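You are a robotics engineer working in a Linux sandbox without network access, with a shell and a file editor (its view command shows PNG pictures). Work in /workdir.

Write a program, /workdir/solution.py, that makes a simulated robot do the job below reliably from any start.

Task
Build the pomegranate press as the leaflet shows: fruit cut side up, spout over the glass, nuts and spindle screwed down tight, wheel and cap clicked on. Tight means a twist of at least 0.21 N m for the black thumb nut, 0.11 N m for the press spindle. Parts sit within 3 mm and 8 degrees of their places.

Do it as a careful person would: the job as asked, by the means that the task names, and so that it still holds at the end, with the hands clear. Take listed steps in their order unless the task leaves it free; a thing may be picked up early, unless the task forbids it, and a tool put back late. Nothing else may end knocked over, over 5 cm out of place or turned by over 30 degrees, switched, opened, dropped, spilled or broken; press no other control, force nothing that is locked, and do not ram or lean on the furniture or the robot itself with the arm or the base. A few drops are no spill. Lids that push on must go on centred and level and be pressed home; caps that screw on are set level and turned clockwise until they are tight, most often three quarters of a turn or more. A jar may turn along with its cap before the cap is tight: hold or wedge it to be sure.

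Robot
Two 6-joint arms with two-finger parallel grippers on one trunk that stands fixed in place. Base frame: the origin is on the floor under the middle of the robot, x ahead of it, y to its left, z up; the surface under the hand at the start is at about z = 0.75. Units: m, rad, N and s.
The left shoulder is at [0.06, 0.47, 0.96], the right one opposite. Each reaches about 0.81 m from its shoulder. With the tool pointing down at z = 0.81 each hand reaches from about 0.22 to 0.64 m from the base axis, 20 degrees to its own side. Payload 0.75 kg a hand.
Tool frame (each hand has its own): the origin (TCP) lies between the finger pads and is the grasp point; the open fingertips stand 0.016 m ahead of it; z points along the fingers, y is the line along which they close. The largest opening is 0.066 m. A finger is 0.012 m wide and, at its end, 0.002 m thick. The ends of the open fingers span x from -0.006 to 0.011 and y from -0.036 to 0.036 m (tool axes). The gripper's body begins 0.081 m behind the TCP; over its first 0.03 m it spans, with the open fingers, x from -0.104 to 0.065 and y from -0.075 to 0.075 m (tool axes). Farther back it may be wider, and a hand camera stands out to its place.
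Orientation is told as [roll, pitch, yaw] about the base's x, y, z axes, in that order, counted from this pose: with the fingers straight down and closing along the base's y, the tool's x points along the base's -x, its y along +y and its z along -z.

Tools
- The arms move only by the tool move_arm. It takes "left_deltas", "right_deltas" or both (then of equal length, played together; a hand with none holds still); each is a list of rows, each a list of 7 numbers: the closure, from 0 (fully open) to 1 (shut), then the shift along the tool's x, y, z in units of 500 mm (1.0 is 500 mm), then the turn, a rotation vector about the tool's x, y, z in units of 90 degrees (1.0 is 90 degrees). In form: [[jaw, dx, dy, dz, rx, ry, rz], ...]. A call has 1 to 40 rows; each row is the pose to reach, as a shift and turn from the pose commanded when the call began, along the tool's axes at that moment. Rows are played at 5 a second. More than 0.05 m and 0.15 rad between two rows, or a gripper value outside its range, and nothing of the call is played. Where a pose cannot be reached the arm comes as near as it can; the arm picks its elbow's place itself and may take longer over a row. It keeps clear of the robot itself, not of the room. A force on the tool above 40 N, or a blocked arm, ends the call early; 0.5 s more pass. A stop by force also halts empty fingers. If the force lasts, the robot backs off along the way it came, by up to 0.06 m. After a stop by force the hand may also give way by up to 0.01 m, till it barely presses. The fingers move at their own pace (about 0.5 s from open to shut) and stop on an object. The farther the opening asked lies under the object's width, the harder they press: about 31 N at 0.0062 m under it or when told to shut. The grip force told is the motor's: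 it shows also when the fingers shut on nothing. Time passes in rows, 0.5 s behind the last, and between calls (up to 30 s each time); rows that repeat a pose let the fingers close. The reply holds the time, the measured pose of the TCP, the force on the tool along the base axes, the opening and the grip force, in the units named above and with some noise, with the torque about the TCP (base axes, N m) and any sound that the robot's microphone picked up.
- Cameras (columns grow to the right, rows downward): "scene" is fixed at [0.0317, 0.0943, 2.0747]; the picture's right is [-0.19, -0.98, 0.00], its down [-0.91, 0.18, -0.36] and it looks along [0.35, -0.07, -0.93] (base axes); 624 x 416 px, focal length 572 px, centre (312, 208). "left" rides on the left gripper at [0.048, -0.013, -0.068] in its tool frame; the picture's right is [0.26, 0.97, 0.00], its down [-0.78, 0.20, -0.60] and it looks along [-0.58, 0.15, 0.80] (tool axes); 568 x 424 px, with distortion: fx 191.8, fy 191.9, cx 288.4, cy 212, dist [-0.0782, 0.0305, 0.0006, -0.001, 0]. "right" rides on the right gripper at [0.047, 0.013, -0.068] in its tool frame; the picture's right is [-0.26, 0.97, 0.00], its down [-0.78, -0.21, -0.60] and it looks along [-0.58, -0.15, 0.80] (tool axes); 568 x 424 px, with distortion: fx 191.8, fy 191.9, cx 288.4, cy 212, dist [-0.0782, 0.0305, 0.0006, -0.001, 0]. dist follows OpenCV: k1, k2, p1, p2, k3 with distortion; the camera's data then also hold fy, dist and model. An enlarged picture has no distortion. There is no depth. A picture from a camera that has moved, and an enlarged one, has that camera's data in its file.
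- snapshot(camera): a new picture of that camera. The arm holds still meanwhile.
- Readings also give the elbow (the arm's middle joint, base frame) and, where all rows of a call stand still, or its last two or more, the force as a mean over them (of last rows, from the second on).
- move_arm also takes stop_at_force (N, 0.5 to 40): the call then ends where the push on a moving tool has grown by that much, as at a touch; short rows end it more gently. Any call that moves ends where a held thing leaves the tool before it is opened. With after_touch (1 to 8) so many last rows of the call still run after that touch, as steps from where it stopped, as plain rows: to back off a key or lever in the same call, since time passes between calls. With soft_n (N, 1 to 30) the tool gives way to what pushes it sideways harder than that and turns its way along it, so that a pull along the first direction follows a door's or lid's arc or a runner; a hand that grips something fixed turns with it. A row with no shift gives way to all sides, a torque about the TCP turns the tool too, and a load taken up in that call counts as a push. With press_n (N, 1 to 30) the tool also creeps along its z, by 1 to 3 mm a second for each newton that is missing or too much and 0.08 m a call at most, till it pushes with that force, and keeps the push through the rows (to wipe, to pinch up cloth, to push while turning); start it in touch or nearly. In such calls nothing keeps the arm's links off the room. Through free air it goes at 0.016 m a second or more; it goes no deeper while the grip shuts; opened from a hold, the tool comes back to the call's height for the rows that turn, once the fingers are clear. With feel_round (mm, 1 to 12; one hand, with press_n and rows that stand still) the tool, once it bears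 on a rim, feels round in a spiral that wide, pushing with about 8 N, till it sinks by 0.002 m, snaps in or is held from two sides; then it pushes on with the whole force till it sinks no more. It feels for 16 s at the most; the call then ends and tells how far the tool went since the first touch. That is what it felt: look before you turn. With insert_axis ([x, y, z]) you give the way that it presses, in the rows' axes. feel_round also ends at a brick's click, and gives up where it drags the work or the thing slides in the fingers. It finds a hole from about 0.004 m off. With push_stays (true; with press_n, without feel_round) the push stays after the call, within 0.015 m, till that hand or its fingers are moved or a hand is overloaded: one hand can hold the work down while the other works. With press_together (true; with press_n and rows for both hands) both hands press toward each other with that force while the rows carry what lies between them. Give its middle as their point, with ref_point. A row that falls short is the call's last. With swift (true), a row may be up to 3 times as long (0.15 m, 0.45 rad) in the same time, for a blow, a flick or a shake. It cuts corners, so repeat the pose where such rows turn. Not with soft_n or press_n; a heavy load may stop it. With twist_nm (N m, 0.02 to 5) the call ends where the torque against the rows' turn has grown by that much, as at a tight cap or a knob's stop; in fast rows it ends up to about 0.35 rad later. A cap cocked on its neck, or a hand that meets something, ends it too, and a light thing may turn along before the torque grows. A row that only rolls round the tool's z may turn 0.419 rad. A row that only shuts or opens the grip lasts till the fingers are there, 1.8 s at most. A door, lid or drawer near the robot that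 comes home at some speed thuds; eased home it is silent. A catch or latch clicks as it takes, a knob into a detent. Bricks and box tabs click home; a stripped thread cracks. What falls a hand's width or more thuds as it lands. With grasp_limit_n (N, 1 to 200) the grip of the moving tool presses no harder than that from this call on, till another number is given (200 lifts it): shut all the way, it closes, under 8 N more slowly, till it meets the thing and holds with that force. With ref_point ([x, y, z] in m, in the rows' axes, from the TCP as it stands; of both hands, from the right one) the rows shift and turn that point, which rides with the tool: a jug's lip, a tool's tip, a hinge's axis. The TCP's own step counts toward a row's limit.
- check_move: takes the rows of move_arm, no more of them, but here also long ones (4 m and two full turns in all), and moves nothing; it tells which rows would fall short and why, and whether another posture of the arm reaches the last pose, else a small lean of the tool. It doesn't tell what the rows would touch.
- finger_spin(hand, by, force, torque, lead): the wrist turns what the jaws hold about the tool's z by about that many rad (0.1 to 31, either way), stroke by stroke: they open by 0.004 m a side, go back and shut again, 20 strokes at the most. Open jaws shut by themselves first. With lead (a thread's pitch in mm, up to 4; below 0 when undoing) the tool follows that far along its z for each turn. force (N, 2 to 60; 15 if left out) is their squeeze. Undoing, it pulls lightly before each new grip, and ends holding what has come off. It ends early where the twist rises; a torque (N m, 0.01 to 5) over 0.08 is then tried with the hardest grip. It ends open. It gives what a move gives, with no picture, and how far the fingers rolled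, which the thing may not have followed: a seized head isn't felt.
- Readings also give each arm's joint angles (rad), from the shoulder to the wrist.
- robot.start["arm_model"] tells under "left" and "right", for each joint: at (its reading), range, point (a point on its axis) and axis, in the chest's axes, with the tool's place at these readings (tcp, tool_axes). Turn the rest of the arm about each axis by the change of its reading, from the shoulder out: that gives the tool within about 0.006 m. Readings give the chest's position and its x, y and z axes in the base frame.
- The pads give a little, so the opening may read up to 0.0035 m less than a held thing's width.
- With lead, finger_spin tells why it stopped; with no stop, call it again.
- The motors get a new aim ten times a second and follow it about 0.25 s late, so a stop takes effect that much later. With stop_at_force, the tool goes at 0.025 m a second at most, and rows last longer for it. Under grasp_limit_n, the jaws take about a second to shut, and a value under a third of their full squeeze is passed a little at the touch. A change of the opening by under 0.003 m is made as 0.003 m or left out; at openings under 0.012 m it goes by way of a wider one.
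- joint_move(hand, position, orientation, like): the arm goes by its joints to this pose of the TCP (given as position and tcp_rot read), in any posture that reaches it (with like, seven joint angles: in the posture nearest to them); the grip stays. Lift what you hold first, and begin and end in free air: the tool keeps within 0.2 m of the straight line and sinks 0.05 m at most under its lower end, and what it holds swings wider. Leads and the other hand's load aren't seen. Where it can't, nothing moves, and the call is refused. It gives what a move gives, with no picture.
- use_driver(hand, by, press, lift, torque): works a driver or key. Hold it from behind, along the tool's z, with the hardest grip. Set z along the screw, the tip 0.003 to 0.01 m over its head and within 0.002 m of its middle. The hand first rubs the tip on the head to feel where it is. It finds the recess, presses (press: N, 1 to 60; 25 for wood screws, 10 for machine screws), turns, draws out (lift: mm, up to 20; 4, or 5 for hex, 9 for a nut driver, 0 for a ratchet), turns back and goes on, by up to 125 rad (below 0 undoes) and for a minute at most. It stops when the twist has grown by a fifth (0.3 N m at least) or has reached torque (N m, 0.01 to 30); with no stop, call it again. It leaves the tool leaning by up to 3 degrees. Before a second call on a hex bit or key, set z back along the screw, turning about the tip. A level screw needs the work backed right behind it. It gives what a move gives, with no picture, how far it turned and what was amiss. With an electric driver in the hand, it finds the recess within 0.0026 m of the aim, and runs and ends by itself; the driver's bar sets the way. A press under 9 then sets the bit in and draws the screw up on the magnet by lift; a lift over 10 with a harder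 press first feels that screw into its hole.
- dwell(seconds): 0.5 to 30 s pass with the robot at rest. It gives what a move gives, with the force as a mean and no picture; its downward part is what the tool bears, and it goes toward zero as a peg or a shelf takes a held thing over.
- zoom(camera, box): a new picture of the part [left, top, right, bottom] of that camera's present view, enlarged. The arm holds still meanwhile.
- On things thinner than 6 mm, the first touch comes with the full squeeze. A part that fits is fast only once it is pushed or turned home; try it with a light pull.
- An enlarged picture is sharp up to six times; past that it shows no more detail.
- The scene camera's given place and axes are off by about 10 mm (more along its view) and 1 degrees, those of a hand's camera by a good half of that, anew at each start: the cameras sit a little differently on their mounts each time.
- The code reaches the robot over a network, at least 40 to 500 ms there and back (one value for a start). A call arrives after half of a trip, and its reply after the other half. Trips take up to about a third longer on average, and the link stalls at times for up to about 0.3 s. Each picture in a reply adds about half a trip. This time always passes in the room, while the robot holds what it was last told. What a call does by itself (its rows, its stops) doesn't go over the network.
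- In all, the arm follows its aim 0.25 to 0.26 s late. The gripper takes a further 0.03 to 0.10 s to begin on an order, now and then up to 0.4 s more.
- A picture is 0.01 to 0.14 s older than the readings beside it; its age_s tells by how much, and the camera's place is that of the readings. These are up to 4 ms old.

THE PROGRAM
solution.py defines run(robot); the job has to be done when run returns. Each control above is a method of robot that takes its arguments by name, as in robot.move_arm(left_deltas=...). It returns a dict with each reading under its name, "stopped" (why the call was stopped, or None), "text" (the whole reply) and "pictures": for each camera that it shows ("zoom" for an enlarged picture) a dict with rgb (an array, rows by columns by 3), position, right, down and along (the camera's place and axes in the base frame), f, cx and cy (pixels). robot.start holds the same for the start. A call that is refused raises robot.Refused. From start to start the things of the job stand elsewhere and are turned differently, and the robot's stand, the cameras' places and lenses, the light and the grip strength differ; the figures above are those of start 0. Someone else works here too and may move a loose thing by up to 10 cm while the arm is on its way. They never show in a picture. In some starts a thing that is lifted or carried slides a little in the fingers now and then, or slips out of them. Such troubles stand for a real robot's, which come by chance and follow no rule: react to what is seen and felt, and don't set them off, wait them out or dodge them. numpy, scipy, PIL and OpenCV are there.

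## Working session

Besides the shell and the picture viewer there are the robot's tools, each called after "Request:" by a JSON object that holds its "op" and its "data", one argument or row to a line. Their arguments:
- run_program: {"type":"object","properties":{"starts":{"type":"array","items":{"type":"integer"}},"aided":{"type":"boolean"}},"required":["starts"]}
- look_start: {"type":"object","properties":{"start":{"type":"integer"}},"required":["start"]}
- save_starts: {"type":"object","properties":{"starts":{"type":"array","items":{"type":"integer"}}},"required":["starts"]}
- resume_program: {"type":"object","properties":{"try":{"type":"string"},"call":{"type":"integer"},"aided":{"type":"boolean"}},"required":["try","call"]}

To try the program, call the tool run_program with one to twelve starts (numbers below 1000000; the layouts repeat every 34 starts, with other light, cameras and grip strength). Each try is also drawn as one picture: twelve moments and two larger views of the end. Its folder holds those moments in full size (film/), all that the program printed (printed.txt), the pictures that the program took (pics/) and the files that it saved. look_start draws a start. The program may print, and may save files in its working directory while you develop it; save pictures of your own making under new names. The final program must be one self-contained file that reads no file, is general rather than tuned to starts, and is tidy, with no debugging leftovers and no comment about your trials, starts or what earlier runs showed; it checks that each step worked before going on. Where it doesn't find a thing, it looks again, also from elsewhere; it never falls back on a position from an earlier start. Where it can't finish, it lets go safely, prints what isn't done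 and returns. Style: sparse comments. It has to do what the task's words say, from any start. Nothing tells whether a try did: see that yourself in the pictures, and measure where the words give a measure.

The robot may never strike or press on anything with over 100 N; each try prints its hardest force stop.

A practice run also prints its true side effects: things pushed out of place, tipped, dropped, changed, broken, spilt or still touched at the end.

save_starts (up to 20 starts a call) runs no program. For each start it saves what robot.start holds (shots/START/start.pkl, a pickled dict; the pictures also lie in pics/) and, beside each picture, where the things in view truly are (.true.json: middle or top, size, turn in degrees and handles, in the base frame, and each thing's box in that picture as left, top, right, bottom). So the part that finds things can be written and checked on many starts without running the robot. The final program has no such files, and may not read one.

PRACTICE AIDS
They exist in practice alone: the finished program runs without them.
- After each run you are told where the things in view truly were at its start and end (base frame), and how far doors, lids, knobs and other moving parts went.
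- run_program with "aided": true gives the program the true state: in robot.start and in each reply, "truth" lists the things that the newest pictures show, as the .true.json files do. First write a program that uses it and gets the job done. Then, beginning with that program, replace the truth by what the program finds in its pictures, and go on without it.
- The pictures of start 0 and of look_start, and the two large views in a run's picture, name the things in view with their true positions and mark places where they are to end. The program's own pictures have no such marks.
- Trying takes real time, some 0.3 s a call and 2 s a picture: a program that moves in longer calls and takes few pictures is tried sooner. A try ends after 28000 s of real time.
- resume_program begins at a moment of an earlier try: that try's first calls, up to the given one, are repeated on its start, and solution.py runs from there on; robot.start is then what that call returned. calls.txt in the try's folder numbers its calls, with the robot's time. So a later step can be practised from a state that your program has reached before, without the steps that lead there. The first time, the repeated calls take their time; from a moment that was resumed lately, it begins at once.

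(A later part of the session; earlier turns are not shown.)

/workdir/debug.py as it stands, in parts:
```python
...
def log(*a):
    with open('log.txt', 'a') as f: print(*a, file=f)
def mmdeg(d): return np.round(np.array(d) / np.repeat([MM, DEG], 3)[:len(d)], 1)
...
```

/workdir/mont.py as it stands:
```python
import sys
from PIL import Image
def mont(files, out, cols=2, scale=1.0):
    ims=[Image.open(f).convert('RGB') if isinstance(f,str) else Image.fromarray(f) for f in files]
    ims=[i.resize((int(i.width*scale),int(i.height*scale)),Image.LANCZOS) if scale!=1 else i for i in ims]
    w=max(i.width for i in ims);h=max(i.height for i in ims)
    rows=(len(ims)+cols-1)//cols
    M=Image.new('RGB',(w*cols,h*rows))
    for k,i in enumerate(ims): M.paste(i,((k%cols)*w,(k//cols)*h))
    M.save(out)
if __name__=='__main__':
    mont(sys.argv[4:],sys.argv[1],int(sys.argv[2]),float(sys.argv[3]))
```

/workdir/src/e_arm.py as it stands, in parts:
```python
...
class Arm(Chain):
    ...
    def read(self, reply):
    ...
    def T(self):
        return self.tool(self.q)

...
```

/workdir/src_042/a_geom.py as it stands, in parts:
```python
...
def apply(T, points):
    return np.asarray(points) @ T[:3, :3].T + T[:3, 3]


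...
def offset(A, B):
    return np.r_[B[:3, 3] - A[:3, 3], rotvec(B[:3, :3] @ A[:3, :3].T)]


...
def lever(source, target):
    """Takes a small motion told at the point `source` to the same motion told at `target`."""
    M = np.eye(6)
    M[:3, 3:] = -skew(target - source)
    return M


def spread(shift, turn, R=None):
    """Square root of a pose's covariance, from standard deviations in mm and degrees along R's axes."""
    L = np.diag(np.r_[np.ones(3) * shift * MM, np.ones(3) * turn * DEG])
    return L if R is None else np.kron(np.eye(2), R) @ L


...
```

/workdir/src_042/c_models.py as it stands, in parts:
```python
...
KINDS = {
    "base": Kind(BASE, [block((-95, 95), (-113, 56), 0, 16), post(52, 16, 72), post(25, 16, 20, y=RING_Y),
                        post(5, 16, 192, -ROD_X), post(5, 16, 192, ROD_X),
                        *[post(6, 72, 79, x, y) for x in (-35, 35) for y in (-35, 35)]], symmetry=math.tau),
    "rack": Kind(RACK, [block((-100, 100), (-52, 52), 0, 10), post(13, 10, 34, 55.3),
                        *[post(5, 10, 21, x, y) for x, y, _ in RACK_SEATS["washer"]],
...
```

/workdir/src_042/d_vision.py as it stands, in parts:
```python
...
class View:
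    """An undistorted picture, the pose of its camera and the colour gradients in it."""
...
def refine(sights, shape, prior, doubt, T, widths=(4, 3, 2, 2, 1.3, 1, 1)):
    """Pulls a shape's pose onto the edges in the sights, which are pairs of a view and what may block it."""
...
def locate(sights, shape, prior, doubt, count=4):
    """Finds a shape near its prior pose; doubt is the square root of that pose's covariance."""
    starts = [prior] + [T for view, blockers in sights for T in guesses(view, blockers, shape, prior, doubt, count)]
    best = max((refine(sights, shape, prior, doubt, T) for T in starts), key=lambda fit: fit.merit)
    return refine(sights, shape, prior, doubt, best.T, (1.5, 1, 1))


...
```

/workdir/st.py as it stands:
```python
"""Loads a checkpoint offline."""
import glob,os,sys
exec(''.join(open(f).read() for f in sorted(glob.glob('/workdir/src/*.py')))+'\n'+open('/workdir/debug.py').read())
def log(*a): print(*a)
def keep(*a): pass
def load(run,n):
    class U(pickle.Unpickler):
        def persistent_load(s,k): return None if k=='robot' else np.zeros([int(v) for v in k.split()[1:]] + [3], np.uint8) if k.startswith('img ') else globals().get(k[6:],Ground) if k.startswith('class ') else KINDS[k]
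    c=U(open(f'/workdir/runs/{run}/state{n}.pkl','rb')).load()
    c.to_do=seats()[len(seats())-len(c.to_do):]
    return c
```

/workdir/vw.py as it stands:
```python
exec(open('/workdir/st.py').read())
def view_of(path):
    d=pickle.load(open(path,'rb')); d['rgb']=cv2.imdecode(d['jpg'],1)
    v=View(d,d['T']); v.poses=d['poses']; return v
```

View /workdir/v/a.png

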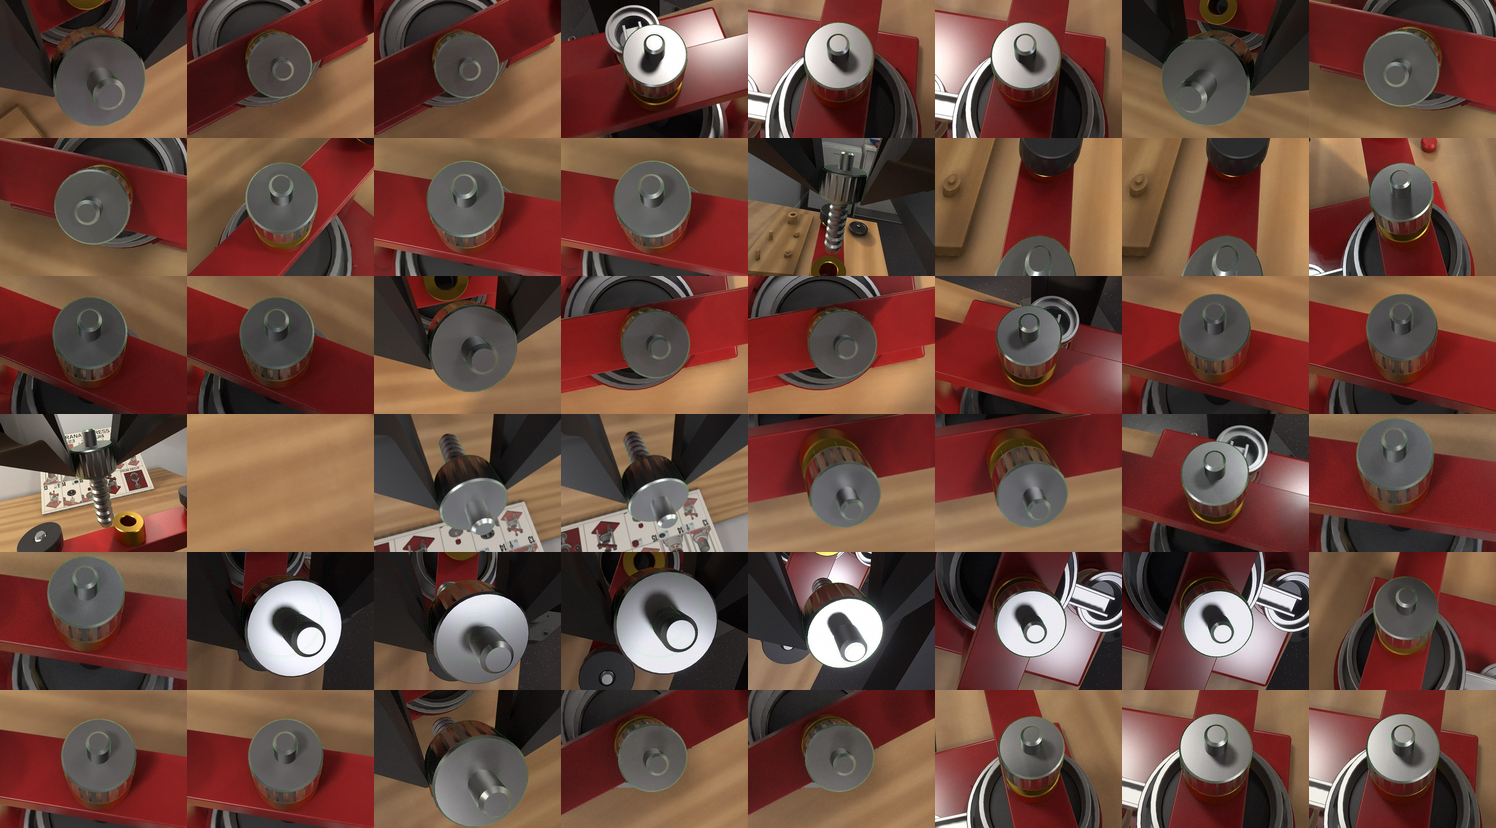

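```bash
cd /workdir && cat > acc.py <<'E'
import glob,re,sys,math
pre=sys.argv[1]; names=sys.argv[2:] or ['glass','strainer','pan','disc','fruit','basket','plate']
for d in sorted(glob.glob(f'/workdir/runs/{pre}_start*'),key=lambda s:int(s.split('start')[1])):
    last={}
    for l in open(d+'/log.txt'):
        if l.startswith('seated'):
            n=l.split()[1]; b=[[float(x) for x in re.findall(r'-?\d+\.?\d*(?:e[-+]\d+)?',s)] for s in re.findall(r'\[([^\]]*)\]',l)]
            y0=-83.4 if n in('glass','strainer') else 0
            last[n]=(last.get(n,(0,))[0]+1,'/'.join(f'{v[0]:.1f},{v[1]-y0:.1f}' for v in b))
    print(d.split('start')[1].rjust(3),' | '.join(f'{n[:2]}{last[n][0]} {last[n][1]}' for n in names if n in last))
E
python acc.py 043 pan disc fruit basket plate; ls runs/043_start17 | head -30 | tr '\n' ' '
```

```text
  1 pa1 -0.2,-0.5/0.6,-0.5 | di1 0.2,0.5/1.0,0.6 | fr2 0.2,-0.5/1.0,-0.4 | ba1 -0.3,-0.2/-0.0,0.5 | pl1 0.1,0.6/1.0,1.6
  2 pa1 -0.4,-0.6/-0.8,-0.5 | di1 -0.2,-0.3/-0.5,-0.5 | fr3 -0.1,-0.6/-0.5,-0.5 | ba4 -0.8,-1.9/-0.5,-1.5 | pl1 -0.5,-1.0/-0.5,-1.5
  3 pa1 0.8,0.3/1.4,0.5 | di1 1.3,0.5/2.0,0.4 | fr2 1.0,0.8/1.0,0.5 | ba1 0.6,1.3/1.0,1.5 | pl1 0.7,1.4/1.0,1.5
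  5 pa5 -1.2,-0.0/-0.7,0.4 | di1 -0.8,0.8/0.5,1.5 | fr1 -0.8,0.5/0.5,1.5 | ba1 -0.7,-0.1/0.5,0.5 | pl2 0.6,-0.1/2.5,1.5
 10 pa1 0.4,0.2/0.2,-0.5 | di1 0.9,0.5/1.0,0.6 | fr2 -0.2,0.5/-0.0,0.6 | ba1 -0.2,0.9/-0.0,0.6 | pl1 -0.1,0.8/-0.0,0.6
 13 pa1 0.4,0.7/0.3,1.5 | di1 0.7,1.3/0.5,1.5 | fr2 -0.0,0.7/0.5,1.5 | ba1 0.5,1.0/0.5,1.5 | pl1 -0.5,0.6/-0.5,1.5
 14 pa1 0.3,0.0/0.8,0.5 | di1 0.6,-0.1/1.0,0.5 | fr2 0.6,0.1/1.0,0.5 | ba1 0.5,0.2/1.0,0.5 | pl1 0.2,-0.6/1.0,-0.5
 15 pa1 -1.0,0.1/-1.8,-0.2 | di1 -0.1,0.1/-0.1,-0.3 | fr2 0.4,1.1/0.0,0.7 | ba1 0.2,1.3/0.2,1.6 | pl1 -0.4,0.3/-0.1,-0.3
 16 pa1 1.0,-0.0/1.4,-0.6 | di1 1.3,0.5/1.0,0.6 | fr1 1.7,-0.2/1.9,-0.5 | ba1 0.2,0.4/0.0,0.7 | pl1 1.2,0.3/1.0,0.6
 17 pa1 0.1,-0.2/0.4,-0.5 | di1 -0.1,0.7/0.0,0.5 | fr2 -0.9,0.7/-1.0,0.6 | ba1 -1.2,0.3/-1.0,-0.4 | pl1 -1.4,0.4/-2.0,-0.4
 18 pa1 -0.3,0.1/0.4,0.5 | di1 0.8,0.1/2.0,0.4 | fr2 0.9,-0.1/2.0,0.4 | ba1 0.3,0.6/1.0,1.5 | pl3 -0.3,0.8/0.0,0.5
 19 pa1 1.0,-0.1/1.1,0.5 | di1 1.1,0.2/1.0,0.5 | fr2 1.0,0.7/1.0,0.5 | ba1 0.3,1.0/0.1,1.6 | pl1 0.1,0.7/0.0,0.6
calls.txt film film.png k log.txt pics printed.txt solution.py state1004.pkl state1033.pkl state1061.pkl state1090.pkl state120.pkl state136.pkl state181.pkl state227.pkl state247.pkl state290.pkl state326.pkl state383.pkl state429.pkl state468.pkl state508.pkl state547.pkl state58.pkl state586.pkl state623.pkl state661.pkl state700.pkl state773.pkl 
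```

```bash
cd /workdir && ls runs/043_start17/pics | wc -l; ls runs/043_start17/pics | tail -4; tail -c 600 runs/043_start17/printed.txt; du -sh runs/043_start17/*/
```

```text
634
991_zoom.json
991_zoom.png
996_zoom.json
996_zoom.png
Setback with the glass: the glass has left the fingers
Setback with the pan: the pan has left the fingers
Setback with the spindle: the spindle has not stayed in its place
Setback with the spindle: the spindle is not to be seen
Setback with the spindle: the spindle is not to be seen
Setback with the spindle: the spindle is not to be seen
Setback with the spindle: the spindle is not to be seen
Setback with the spindle: the spindle is not to be seen
Setback with the spindle: the spindle is not to be seen
2.9M	runs/043_start17/film/
27M	runs/043_start17/k/
101M	runs/043_start17/pics/
```

```bash
cd /workdir && rm -rf runs/043_*/pics; python - <<'E'
import glob,os
fs=[]
for s in (17,18,2):
    K=sorted(glob.glob(f'runs/043_start{s}/k/*.jpg'))
    b=[f for f in K if 'basket' in f][-1]; p=[f for f in K if 'plate' in f][-1]; 
    c=[f for f in K if 'crossbar' in f][1]; i=K.index(c)
    fs+=[b,p,[f for f in K[i:] if 'press' in f][0],[f for f in K if 'press' in f][-2]]
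print(fs)
os.system('python mont.py v/a.png 4 0.66 '+' '.join(fs))
E
```

```text
['runs/043_start17/k/081_basket.jpg', 'runs/043_start17/k/089_plate.jpg', 'runs/043_start17/k/109_press.jpg', 'runs/043_start17/k/160_press.jpg', 'runs/043_start18/k/080_basket.jpg', 'runs/043_start18/k/094_plate.jpg', 'runs/043_start18/k/114_press.jpg', 'runs/043_start18/k/195_press.jpg', 'runs/043_start2/k/092_basket.jpg', 'runs/043_start2/k/100_plate.jpg', 'runs/043_start2/k/120_press.jpg', 'runs/043_start2/k/170_press.jpg']
```

View /workdir/v/a.png

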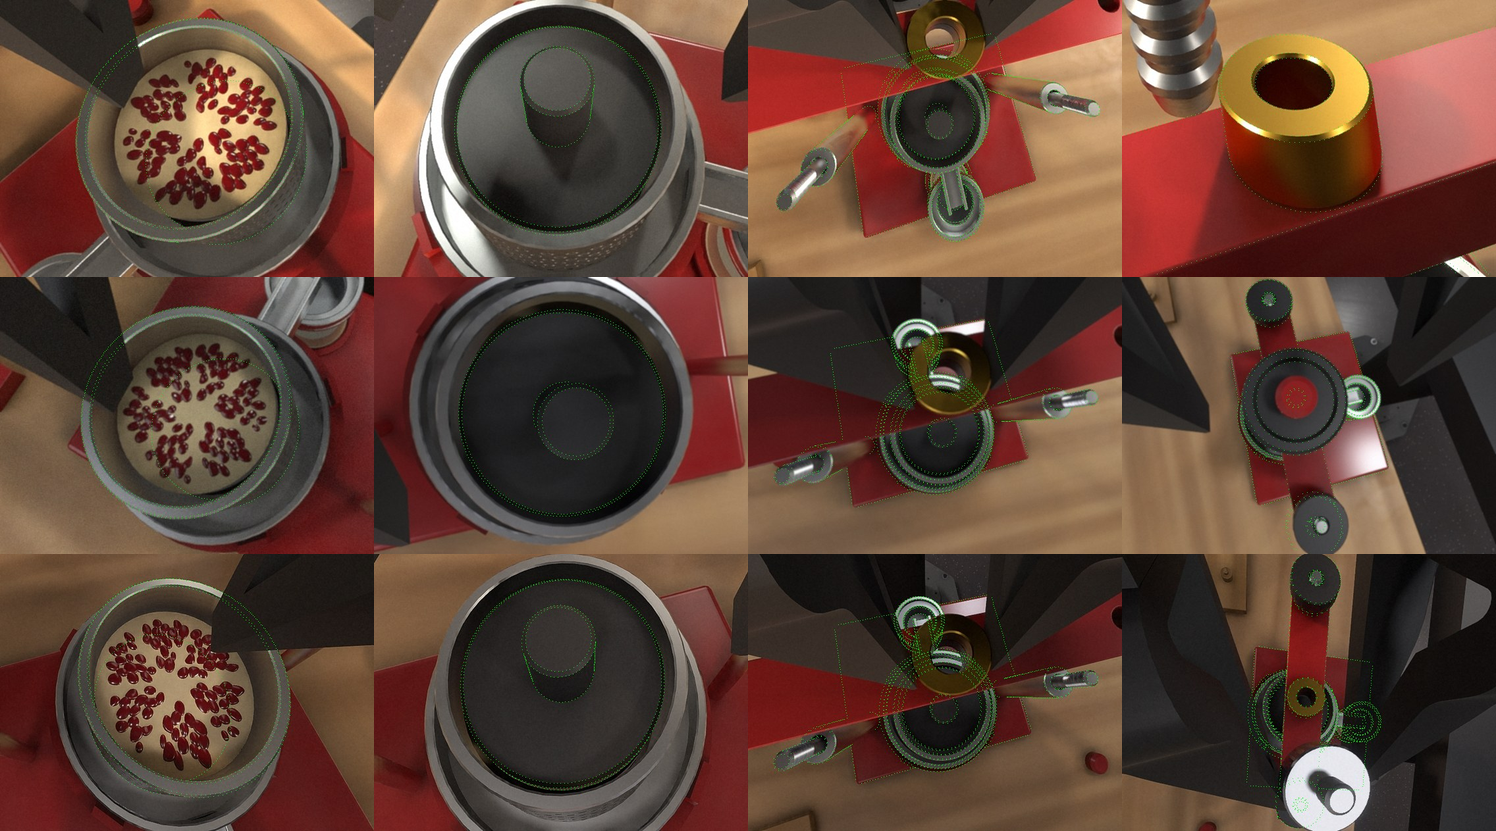

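```bash
cd /workdir && awk '/checkpoint 558/{p=1} p' runs/043_start13/log.txt | grep -v '^    [lr]' | grep -v '\[k'| head -42 | cut -c1-130; awk '/checkpoint 558/{p=1} p' runs/043_start13/log.txt | grep -B5 -m1 TROUBLE | cut -c1-250; grep -o 'k 1[0-9]*' runs/043_start13/log.txt | tail -1
```

```text
=== checkpoint 558 cpu 133 next column
  base 0.63 [-0.3  0.5  0.6 -0.   0.   0.1]
  rack 0.62 [-0.   0.   0.4  0.   0.  -0. ]
plan column [(2.8, True), (3.7, True)]
pick column left az 210 tilt -41 1
  sight column score 0.64 n 170 surprise 0.1 [-0.2 -0.2  0.5 -0.1 -0.1  0. ]
settle 2 [-1.5 -0.3 -1.6 -0.   0.3 -0.2]
settle 0 [ 0.5  0.3  0.8 -0.1 -0.3  0.2]
TROUBLE the column has left the fingers
=== checkpoint 583 cpu 136 next column
  base 0.63 [-0.3  0.5  0.6 -0.   0.   0.1]
  rack 0.63 [-0.3  0.1  0.4  0.   0.   0.2]
found lying column 0.67 [ 786.6 -156.   739.4] tilt 79
plan column [(3.8, True)]
pick column right az 240 tilt -50 1
  sight column score 0.63 n 175 surprise 0.2 [-0.9  0.5 -0.1  0.3 -0.3 -0. ]
settle 1 [ 0.4 -0.7  1.6  0.2 -0.1  0.1]
settle 0 [-0.1  0.  -0.5  0.3 -0.2 -0.2]
  vantage 0.86 [ 22. -22.  15.]
  sight column score 0.61 n 172 surprise 0.2 [ 0.3  1.6 -0.4  0.7 -0.2 -0.1]
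  sight press score 0.65 n 652 surprise 3.7 [-0.7  2.2  1.   0.6 -0.   0.3]
settle 1 [-0.3 -0.3  0.4  0.1 -0.2  0.1]
  probe over column thought [-74.5   0.6] foot 193.3 TRUE [-73.5   0.8] foot 193 tilt 1 yaw 71.0 F [ 5.3 16.3  3.8]
  sink [ 0.3  0.6 -1.3 -0.1  0.2  0.1]
  sink [-0.4  0.1  0.4  0.   0.3 -0.2]
  sight press score 0.56 n 1170 surprise 3.0 [-0.6 -0.6  0.7  0.6 -0.  -0. ]
  sight column score 0.65 n 126 surprise 0.4 [0.3 0.1 1.2 0.1 0.1 0. ]
seen column [-0.1  0.3  1.2] tilt 0.1
  sight column score 0.62 n 125 surprise 6.2 [0.  0.  0.7 0.1 0.1 0. ]
seated column 1.2 yaw 0.0 at [-72.2   0.3  15.8] TRUE [-72.5   0.8] foot 16 tilt 0 yaw 69.0
=== checkpoint 627 cpu 143 next column
  base 0.63 [ 1.  -1.   0.6 -0.   0.  -0.1]
  rack 0.65 [-0.4  0.1  0.3 -0.   0.   0.2]
TROUBLE no way is found to bring the column to its place
=== checkpoint 642 cpu 152 next column
  base 0.63 [ 1.  -1.   0.6 -0.   0.  -0.1]
  rack 0.65 [-0.4  0.1  0.3 -0.   0.   0.2]
TROUBLE no way is found to bring the column to its place
=== checkpoint 654 cpu 161 next column
  base 0.63 [ 1.  -1.   0.6 -0.   0.  -0.1]
  rack 0.65 [-0.3  0.1  0.3 -0.   0.   0.2]
TROUBLE no way is found to bring the column to its place
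settle 2 [-1.5 -0.3 -1.6 -0.   0.3 -0.2]
    left [518.  -53.4 886. ] w 36.9 F [ 2.7 -2.6  2.1] 
settle 0 [ 0.5  0.3  0.8 -0.1 -0.3  0.2]
    left [518.  -53.6 884.7] w 17.0 F [-0.3 -0.3  1.8] 
    left [516.6 -52.6 932.8] w 0.0 F [-4.7  5.8 -1.4] stopped in row 9 (left hand): the held thing left the tool; the commanded pose is now the measured one
TROUBLE the column has left the fingers
k 110
```

```bash
cd /workdir && python mont.py v/a.png 1 0.6 runs/043_start13/k/110_over.jpg; grep -h -B3 'left the fingers' runs/043_*/log.txt | cut -c1-110
```

```text
    left [314.9 287.  794.6] w 53.4 F [-0.2  0.4 -4.8] 
  vantage 0.50 [-0. 22. 15.]
    left [314.8 288.1 960.6] w 34.1 F [-0.9  0.6  0.4] stopped in row 7 (left hand): the held thing left the t
TROUBLE the fruit has left the fingers
--
settle 0 [ 0.5  0.3  0.8 -0.1 -0.3  0.2]
    left [518.  -53.6 884.7] w 17.0 F [-0.3 -0.3  1.8] 
    left [516.6 -52.6 932.8] w 0.0 F [-4.7  5.8 -1.4] stopped in row 9 (left hand): the held thing left the to
TROUBLE the column has left the fingers
--
    left [341.  197.1 803.9] w 40.0 F [ 0.5  0.3 -5.3] 
  vantage 0.89 [-0.  0. 15.]
    left [341.2 198.  991.6] w 16.3 F [0.9 0.8 0.2] heard: thud | stopped in row 8 (left hand): the held thing
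TROUBLE the glass has left the fingers
--
    left [552.5 207.4 781. ] w 2.6 F [ 6.4 -3.3 -5.4] 
  vantage 0.18 [-0.  0. 15.]
    left [550.8 209.3 928.7] w 0.0 F [ 7.3 -3.8  1.4] stopped in row 6 (left hand): the held thing left the to
TROUBLE the pan has left the fingers
```

View /workdir/v/a.png

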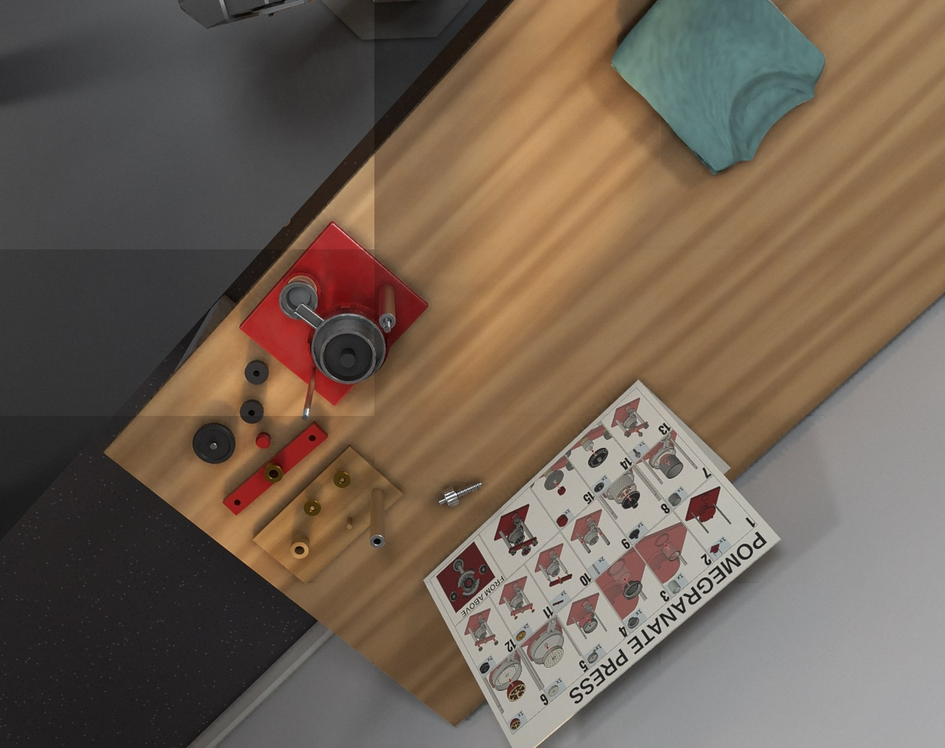

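```bash
cd /workdir && t(){ grep -B$3 "TROUBLE $2" runs/043_start$1/log.txt | grep -v '\[k' | cut -c1-135; echo; }; t 14 "the left arm cannot" 7; t 15 "the fingers did" 16;  t 15 "the right arm cannot" 8; t 16 "the column does" 22 | grep -v '^    [lr]'; grep -E 'pan' runs/043_start5/log.txt | grep -E 'seated|pick|probe' | cut -c1-135
```

```text
  lying spindle score 0.66 tilt 76 [-0.  -6.9 -2.6  4.2  0.4 -0.7]
    left [493.3   5.8 829.7] w 43.7 F [-7.8  7.5  1.5] 
    left [490.8  -4.6 829.1] w 43.7 F [-10.8   8.9   0.4] 
    left [491.5  -2.7 828.3] w 43.7 F [-10.3   8.5   1. ] 
    left [492.7  -3.1 826.1] w 43.7 F [-8.8  7.7  0.9] 
settle 2 [-1.4 -1.   3.6  0.2  0.1 -0.2]
TROUBLE the left arm cannot go there

  lying spindle score 0.64 tilt 81 [ 5.1  1.8 -6.1 -5.2 -1.4 -6.9]
    right [568.3 -59.5 816.1] w 43.7 F [-8.4 -7.   2.5] 
    right [568.  -54.1 796.2] w 43.7 F [-10.5 -10.2   1.3] 
    right [567.4 -57.  793.3] w 43.7 F [ 6.3  5.6 -4.1] 
    right [567.2 -55.  794. ] w 43.7 F [5.8 6.4 0.6] 
settle 2 [-1.   0.1  2.2 -0.1  0.3  0.3]
    right [566.6 -55.5 782.9] w 43.7 F [-3.3 -1.8  2.8] 
    right [568.8 -53.  782.4] w 43.7 F [-10.1 -11.3   2.5] 
    right [565.9 -55.6 781.7] w 43.7 F [12.7 12.1 -4.3] 
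    right [567.3 -54.1 782.3] w 43.7 F [-8.1 -8.1  2.2] 
    right [565.  -54.3 780.2] w 43.7 F [10.6 11.9 -3.7] 
settle 3 [ 1.3 -0.5  0.2  0.1 -0.   0.1]
    right [565.  -53.9 780.2] w 0.0 F [10.6 11.5 -3.2] 
    right [564.  -54.9 777.5] w 34.9 F [ 3.3  3.4 -4.6] 
    right [563.1 -55.5 798.3] w 34.9 F [-0.2  0.  -4.3] 
    right [564.6 -53.8 803.8] w 66.1 F [11.4 11.9 -3.3] 
TROUBLE the fingers did not close on the spindle

    right [ 531.3 -119.8  834.7] w 66.1 F [-7.3 -4.   1.7] 
    right [590.  -59.4 814.1] w 66.1 F [-10.9  -7.8   2. ] 
  lying spindle score 0.63 tilt 79 [ 2.7  3.1 -6.  -4.8 -2.6 -5.5]
    right [589.9 -59.  814.5] w 43.9 F [-0.7 -0.6  1.8] 
    right [583.5 -55.5 808.6] w 43.9 F [12.   8.6 -2.7] 
    right [585.  -59.  809.5] w 43.9 F [ 0.1  0.3 -4.2] 
settle 2 [ 0.8  2.3  5.  -0.5 -0.9 -0.8]
TROUBLE the right arm cannot go there

settle 3 [ 0.2  0.2  0.5  0.3  0.1 -0.2]
  probe over column thought [-73.9   0. ] foot 193.2 TRUE [-73.4   0.3] foot 193 tilt 0 yaw -44.0 F [ 7.  14.5  2.8]
  sink [-0.  -0.2  6.5  0.4 -0.5  0.2]
  press 3 at [-65.8  -8.  236. ] [ 7.2 12.3  0.8] the right tool went since the first touch: [-0.0012, -0.0013, -0.0815]
  sink [-0.9 -0.2  1.8  0.2  0.4 -0.2]
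  sight press score 0.58 n 1246 surprise 1.3 [ 0.  -1.6 -0.4 -0.3 -0.2 -0.1]
  sight column score 0.72 n 118 surprise 2.9 [-1.   1.6  3.1  0.8  0.3 -0. ]
seen column [-1.7 -0.8  3.2] tilt 0.9
seated column 3.2 yaw 0.0 at [-73.8  -0.8  19. ] TRUE [-72.4   0.2] foot 16 tilt 0 yaw -45.0
TROUBLE the column does not sit right

pick pan left az 180 tilt -12 -1
  probe over pan thought [-0.5 -0.3] foot 81.7 TRUE [ 0.2 -7.5] foot 80 tilt 0 yaw -1.0 F [-9.9 11.4 -2.4]
seated pan inf yaw -0.3 at [ 2.1 -4.  78.6] TRUE [ 2.2 -6.5] foot 72 tilt 6 yaw -1.0
pick pan right az 0 tilt 0 1
  probe over pan thought [-0.6  0.6] foot 81.3 TRUE [0.  0.4] foot 81 tilt 1 yaw 6.0 F [10.  11.  -2.9]
seated pan 0.2 yaw 6.7 at [-0.4  0.7 72. ] TRUE [0.  0.4] foot 72 tilt 0 yaw 6.0
seated pan 0.2 yaw -4.7 at [-1.  -0.3 72. ] TRUE [-0.7 -0.6] foot 72 tilt 0 yaw -5.0
seated pan 0.2 yaw -3.8 at [-1.1 -0.  72. ] TRUE [-1.   0.4] foot 72 tilt 0 yaw -4.0
seated pan 0.2 yaw -4.4 at [-1.2 -0.  72. ] TRUE [-0.7  0.4] foot 72 tilt 0 yaw -5.0
```

```bash
cd /workdir && awk '/pick pan/{p=1} p' runs/043_start5/log.txt | grep -v '\[k' | head -105 | grep -v 'sight press\|^seen' | cut -c1-105 | sed 's/  */ /g' | awk 'NR<26 || NR>40'
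```

```text
pick pan left az 180 tilt -12 -1
 left [363. 416. 932.8] w 66.0 F [-4.3 0.4 0.4] 
 left [571.4 223.2 804.3] w 66.0 F [-9.5 4. 1. ] 
 sight pan score 0.66 n 582 surprise 0.5 [-0.9 1.2 0.4 -0.1 0.1 0.6]
 left [571.7 223. 804.5] w 17.0 F [-4.7 3. 1.5] 
 left [569.2 224. 789.2] w 17.0 F [ 1.1 -0.9 2.7] 
settle 0 [ 0.7 -0.6 0. -0.1 -0.4 -0.2]
 left [570.3 224.2 773.1] w 17.0 F [1.4 0.2 2.4] 
 left [570. 223.6 772. ] w 17.0 F [ 6.4 -1.6 -1.1] 
settle 1 [-0.2 -0.2 1.1 -0. 0.1 0.1]
 left [569.6 223.8 771.4] w 2.7 F [ 8.6 -4.1 1.3] 
 left [569.9 223.2 780.1] w 2.7 F [ 4.2 -1.4 -6.3] 
 left [568.4 223.8 780.7] w 2.7 F [10.9 -4.7 -5.1] 
settle 1 [ 1.3 -0. 2.7 -0.3 -0.4 0.1]
 vantage 0.16 [ 0. -0. 15.]
 left [404.3 -14.5 950.7] w 3.1 F [ 0. -1.2 1.9] 
 left [423.8 -37. 870.4] w 2.7 F [-5.9 7.8 -1.3] 
 sight pan score 0.71 n 411 surprise 0.4 [ 0.3 -0.1 -0.7 -0.7 -0.8 -0. ]
 left [414.6 -40.4 860.4] w 3.1 F [ 11.6 -14. -1.7] 
 left [414. -39.5 851.2] w 3.1 F [ 11.7 -13.8 -2.9] 
 left [414.3 -39.8 851.3] w 3.1 F [-9.9 11.4 -2.4] 
settle 1 [ 0.2 -0.6 -1.2 0.2 0.1 -0.1]
 probe over pan thought [-0.5 -0.3] foot 81.7 TRUE [ 0.2 -7.5] foot 80 tilt 0 yaw -1.0 F [-9.9 11.4 -2.4
 left [414.9 -41.3 844.5] w 3.1 F [-7.5 11. 3.7] 
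 sink [ 0.4 -0.9 3. -0.4 0.1 0.1]
pick pan right az 0 tilt 0 1
 right [ 481.6 -443.3 1031.4] w 66.0 F [-6.5 -0.4 -2.1] 
 right [421.6 -48.3 880. ] w 66.0 F [ -8.2 -10.4 -0.4] 
 sight pan score 0.61 n 620 surprise 0.5 [-0.3 0.2 1.1 0.2 0.3 0.1]
 right [422.9 -47. 880.1] w 12.2 F [3.3 3.5 1.9] 
 right [415.8 -49.5 862.5] w 12.2 F [10.9 12.4 -1.3] 
 right [416.5 -48.3 862.8] w 12.2 F [-6.6 -8.1 0.6] 
 right [416.9 -47.7 862.6] w 12.2 F [-3.8 -5.8 0.3] 
 right [417.3 -45.6 863. ] w 12.2 F [-3. -3.7 1.6] 
settle 2 [-0.1 -1. -0.5 -0.1 -0.2 0.1]
 right [415.7 -47.2 847.7] w 12.2 F [0.9 1. 3. ] 
 right [416.7 -47. 846.4] w 12.2 F [-3.8 -4.4 0.9] 
settle 1 [ 0.4 0.3 -0.9 -0.1 -0.1 -0.1]
 right [417.9 -46.2 846.2] w 2.7 F [6.2 6.5 8.6] 
 right [415.9 -48. 849.7] w 2.7 F [ 4.3 4.5 -5.1] 
 vantage 0.20 [-0. -0. 15.]
 right [417.9 -46.2 870. ] w 2.7 F [ 9.7 12.4 -2.2] 
 wider 0.30 0.57 n 478 476 [ -0.1 0.2 -0.6 4.2 -3.1 -10. ]
 sight pan score 0.57 n 476 surprise 4.0 [ 0.2 4.4 -0.1 0.5 -0.2 -11.1]
 right [423.5 -40.8 872. ] w 2.7 F [ -8.3 -10.4 -2.1] 
 right [422.4 -39.1 860.9] w 2.7 F [1.5 2.1 1.9] 
 right [423.2 -39.6 859. ] w 2.7 F [ 0. -0.1 -1.3] 
 right [423.2 -39.7 858.5] w 2.7 F [-6.1 -9.9 -1.2] 
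 right [422.5 -40.2 853.1] w 2.7 F [1.8 3.1 0.4] 
 right [423.7 -39.4 858.1] w 2.7 F [ -8.2 -10.1 -2. ] 
 right [423.8 -39. 856.8] w 2.7 F [10. 11. -2.9] 
settle 4 [-0.6 -0.5 -0.8 0.2 -0. 0.2]
 probe over pan thought [-0.6 0.6] foot 81.3 TRUE [0. 0.4] foot 81 tilt 1 yaw 6.0 F [10. 11. -2.9]
 right [423.5 -38.6 847.3] w 2.7 F [0.8 2.6 0.5] 
 sink [ 0.3 0.9 -0.2 0.3 -0.2 0.1]
 right [423.5 -38.6 847.3] w 12.6 F [-0.2 -0.4 2.5] 
 right [424.1 -38.4 866.4] w 12.6 F [ 0.9 0.9 -4. ] 
 right [425.2 -37. 870.5] w 65.6 F [10. 13.2 -0.8] 
 right [424.1 -38.7 890.8] w 65.6 F [ 0.3 -0.4 -4.5] 
 sight pan score 0.53 n 662 surprise 2.6 [ 0.7 0.3 0.2 -0.1 0.3 4.6]
 sight pan score 0.59 n 659 surprise 1.2 [0.1 0. 0.2 0. 0.1 2. ]
seated pan 0.2 yaw 6.7 at [-0.4 0.7 72. ] TRUE [0. 0.4] foot 72 tilt 0 yaw 6.0
 right [424.2 -38.5 892.5] w 11.6 F [ 3.1 4.4 -3.4] 
 right [424.1 -39.3 861.2] w 11.6 F [1.3 1.7 2.9] 
settle 0 [-0.4 0.1 0. 0.4 -0.3 0.2]
 right [423.4 -40.2 844.6] w 11.6 F [1.9 1.8 3.1] 
 right [423.5 -39.6 843.4] w 11.6 F [2.3 3.9 1.6] 
 right [424.5 -37.7 847.1] w 11.6 F [ 6.4 7.6 -0.5] 
 right [423.3 -40.1 842.8] w 11.6 F [ 9.6 12.2 -1.4] 
 right [423.5 -39.2 845.6] w 11.6 F [ 4.1 4.8 -2.7] 
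settle 3 [ 0.2 -0. 0.1 -0. -0.1 -0.1]
 right [423.2 -40.6 845.7] w 2.7 F [-2.6 -4.2 0. ] 
 right [423. -43.7 845.4] w 2.7 F [ 9.4 10.7 -1.1] 
 right [423. -44. 845.4] w 2.7 F [ 7.5 7.8 -0.4] 
 right [422.1 -46.6 845.7] w 2.7 F [ 9.8 11.7 0.4] 
 right [422.4 -46.7 845.6] w 2.7 F [-8.3 -9.5 0.5] 
 right [422.4 -46.7 845.7] w 2.7 F [-6.3 -8.1 -0.1] 
 right [422.3 -46.9 845.7] w 2.7 F [-7.3 -9.3 0.5] 
 right [422.3 -46.9 845.7] w 2.7 F [ -7.6 -10.2 0.6] 
settle 6 [ 0.8 0.5 1.3 0.1 -0.2 0.4]
 right [422.6 -47. 845.7] w 12.6 F [ 3.5 3.2 -0.1] 
 right [423.3 -46. 866.1] w 12.6 F [ 0.5 0.2 -4.1] 
 right [424.6 -44.3 870.9] w 65.6 F [ 4.6 5.8 -1.3] 
 right [423.3 -45.9 892.5] w 65.6 F [ 0.4 0.1 -4.2] 
```

```bash
cd /workdir && awk '/yaw -4.7 at/{p=1} p' runs/043_start5/log.txt | grep -v '\[k' | head -20 | cut -c1-105 | sed 's/  */ /g'; cat > t.py <<'E'
exec(open('/workdir/vw.py').read())
import time
sh=KINDS['spindle'].shape
def shrunk(v,k):
    rgb=cv2.resize(v.rgb,None,fx=1/k,fy=1/k,interpolation=cv2.INTER_AREA); cx,cy=(v.centre+.5)/k
    return View(dict(rgb=rgb,f=v.f/k,cx=cx,cy=cy),v.T)
for n in (169,172,175):
    v=view_of(glob.glob(f'runs/043_start2/k/{n}*.pkl')[0]); T=v.poses[0]
    for k in (1,2,4):
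        t=time.time(); w=shrunk(v,k)
        doubt=lever(apply(T,(0,0,0.046)),T[:3,3])@spread([6,6,6],[10,10,10])
        f=locate([(w,())],sh,T,doubt,8); g=refine([(v,())],sh,T,doubt,f.T)
        print(n,k,round(f.score,2),round(g.score,2),mmdeg(offset(T,g.T)),round(time.time()-t,1))
E
export OMP_NUM_THREADS=1 OPENBLAS_NUM_THREADS=1; python t.py
```

```text
seated pan 0.2 yaw -4.7 at [-1. -0.3 72. ] TRUE [-0.7 -0.6] foot 72 tilt 0 yaw -5.0
 right [423.2 -45. 896.4] w 11.6 F [-2.2 -1.8 -3.2] 
 right [419.5 -47.9 853.3] w 11.6 F [2.8 3.5 2.1] 
 right [422.6 -47.5 851.4] w 11.6 F [-7.8 -9. 0.3] 
settle 1 [-0.3 0.6 1.9 0.5 -0.3 0.1]
 right [422.5 -47.6 845.1] w 11.6 F [ 9.4 10.6 -1.5] 
settle 0 [-0.2 0.7 0.4 0.2 -0.1 0.1]
 right [422.3 -48.7 844.9] w 2.7 F [ 8.2 9.8 -0.3] 
 right [422.8 -48.2 847.6] w 2.7 F [-8.6 -8.8 -2.2] 
 right [422.9 -48.1 844.7] w 2.7 F [-6.4 -8.4 -0.1] 
 right [423.3 -47.7 844.9] w 2.7 F [-4.9 -6.9 -0.4] 
 right [423.3 -46.8 844.9] w 2.7 F [ 9.6 10.1 -1.2] 
 right [423.3 -46.8 844.9] w 2.7 F [ 4.6 3.6 -2.8] 
 right [423.3 -46.8 844.9] w 2.7 F [ 5.9 5.2 -2.4] 
 right [422.8 -46.4 844.9] w 2.7 F [ 3.2 4.7 -3.2] 
settle 6 [ 0. 0.2 1.3 0.4 -0.2 0.4]
 right [420.5 -44.7 844.9] w 12.6 F [ 3.7 4.6 -3.4] 
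 right [421.3 -43.4 867.1] w 12.6 F [ 0.6 1. -4.8] 
 right [421.8 -42.3 870.8] w 66.0 F [-1.3 0. -2.3] 
 right [421. -43. 895.5] w 66.0 F [-0.8 -0.7 -3.6] 
169 1 0.18 0.19 [-0.3 -0.3  0.8 -0.4  0.4  0. ] 0.3
169 2 0.32 0.22 [-0.7 -2.3  5.8 -5.4 -4.7 -0.4] 0.1
169 4 0.68 0.26 [ 2.2 -2.3 12.6 -3.9 -4.5 -2.7] 0.1
172 1 0.13 0.16 [ 1.1  6.4  3.6  2.6 -9.4  2.8] 0.3
172 2 0.33 0.26 [-16.8   3.2   4.6   0.2  12.6   0.8] 0.1
172 4 0.35 0.22 [-16.    3.6   5.4   0.5  11.8   0.7] 0.1
175 1 0.17 0.17 [ 0.3  0.2  1.5  0.3 -0.2 -0.4] 0.3
175 2 0.26 0.2 [-2.6 10.   4.3  8.3  0.7 -0.9] 0.1
175 4 0.66 0.13 [ -2.2   3.8  11.3   4.2   2.8 -18.5] 0.1
```

```bash
cd /workdir && cat > exc.py <<'E'
import glob,re,sys,collections,numpy as np
E=collections.defaultdict(list)
for f in glob.glob(f'/workdir/runs/{sys.argv[1]}_start*/log.txt'):
    for l in open(f):
        if l.startswith('seated') and l.split()[2]!='inf': E[l.split()[1]].append(float(l.split()[2]))
for n,v in E.items(): print(n,len(v),'mean %.1f sd %.1f min %.1f max %.1f'%(np.mean(v),np.std(v),min(v),max(v)))
E
python exc.py 043; for s in 2 17 18; do awk '/pick basket/{p=1} /pick column/{p=0} p' runs/043_start$s/log.txt | grep -E 'sink|seated|probe|press 3' | sed 's/  */ /g' | cut -c1-100; done
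```

```text
glass 13 mean 1.0 sd 0.3 min 0.2 max 1.5
strainer 13 mean -1.0 sd 0.2 min -1.4 max -0.7
pan 15 mean 0.2 sd 0.2 min -0.1 max 0.6
disc 12 mean 0.2 sd 0.1 min -0.0 max 0.3
fruit 23 mean 1.5 sd 0.1 min 1.4 max 1.7
basket 15 mean 0.0 sd 0.3 min -0.4 max 0.7
plate 15 mean 0.5 sd 0.2 min 0.1 max 0.8
column 24 mean 1.2 sd 0.6 min 0.3 max 3.2
crossbar 10 mean 0.3 sd 0.2 min -0.0 max 0.8
washer 20 mean 0.4 sd 0.4 min -0.3 max 1.3
nut 40 mean 0.5 sd 0.6 min -2.1 max 2.2
spindle 14 mean 0.9 sd 0.4 min -0.0 max 1.8
wheel 14 mean 0.1 sd 0.6 min -0.7 max 1.0
cap 14 mean -1.1 sd 0.3 min -1.6 max -0.7
 sink [ 2.3 -0.9 0.1 0. -0.2 -0.1]
 probe over basket thought [-0.2 -0.4] foot 112.9 TRUE [-0.5 -0.5] foot 113 tilt 0 yaw 16.0 F [-3.6 
 sink [ 0.7 -0.5 1.5 -0.4 -0.3 0.1]
 sink [ 2.9 -1.8 7.4 -0.9 -0.7 0.1]
seated basket -0.0 yaw 0.0 at [-0.2 -2. 76. ] TRUE [-0.5 -1.5] foot 76 tilt 0 yaw 16.0
seated basket -0.0 yaw 0.0 at [-1.2 -2.5 76. ] TRUE [-1.5 -2.5] foot 76 tilt 0 yaw 11.0
seated basket -0.4 yaw 0.0 at [-1.7 -1.4 76. ] TRUE [-1.5 -1.5] foot 76 tilt 0 yaw 6.0
seated basket -0.1 yaw 0.0 at [-0.8 -1.9 76. ] TRUE [-0.5 -1.5] foot 76 tilt 0 yaw 2.0
 probe over plate thought [-0.8 -0.6] foot 125.8 TRUE [-0.5 -0.5] foot 126 tilt 0 yaw 103.0 F [ 7.9 
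 sink [ 0.1 0.3 0.2 0.2 0. -0.1]
 sink [ 0.4 -0.8 -0.4 -0.1 -0.1 -0. ]
seated plate 0.1 yaw 0.0 at [ -0.5 -1. 111.2] TRUE [-0.5 -1.5] foot 112 tilt 0 yaw 103.0
 probe over basket thought [-0.5 0.3] foot 112.9 TRUE [-1. -0.4] foot 113 tilt 0 yaw 19.0 F [ 5.4 -9
 sink [-0.4 -0.7 -0. 0.1 -0.1 -0. ]
 sink [ 0. -0.1 -0.7 -0.1 -0.1 0.1]
seated basket 0.1 yaw 0.0 at [-1.2 0.3 76. ] TRUE [-1. -0.4] foot 76 tilt 0 yaw 19.0
 probe over plate thought [-0.6 0.6] foot 128.1 TRUE [-1. -0.4] foot 128 tilt 0 yaw 88.0 F [ 6.4 -9.
 sink [-0.3 1. -2. 0. 0.1 -0. ]
 sink [ 0.5 0.1 -0.5 0. -0.1 -0. ]
seated plate 0.7 yaw 0.0 at [ -1.4 0.4 111.2] TRUE [-2. -0.4] foot 112 tilt 0 yaw 88.0
 probe over basket thought [ 1.3 -0.4] foot 112.9 TRUE [2. 0.4] foot 113 tilt 1 yaw -94.0 F [-4.2 9.
 sink [ 0.1 -0.1 1.9 0.2 0.1 -0.1]
 sink [ 0.7 -0.7 1. 0. 0.1 -0.2]
seated basket 0.1 yaw 0.0 at [ 0.3 0.6 76. ] TRUE [1. 1.5] foot 76 tilt 0 yaw -94.0
 probe over plate thought [0.8 0.3] foot 129.2 TRUE [1. 1.5] foot 129 tilt 1 yaw 44.0 F [-1.7 -8.6 0
 sink [ 0.1 1.8 5.8 0.8 -0.5 -0.1]
 press 3 at [ -0.3 -1.9 137.7] [-1.5 -5.1 -0.2] the right tool went since the first touch: [0.0046, 
seated plate 0.5 yaw 0.0 at [ -0.2 -1.1 111.2] TRUE [-0.1 -1.5] foot 112 tilt 0 yaw 40.0
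seated plate 0.3 yaw 0.0 at [ 0. -1.2 111.2] TRUE [ 1. -0.5] foot 112 tilt 0 yaw 40.0
seated plate 0.2 yaw 0.0 at [ -0.3 0.8 111.2] TRUE [0. 0.5] foot 112 tilt 0 yaw 40.0
```

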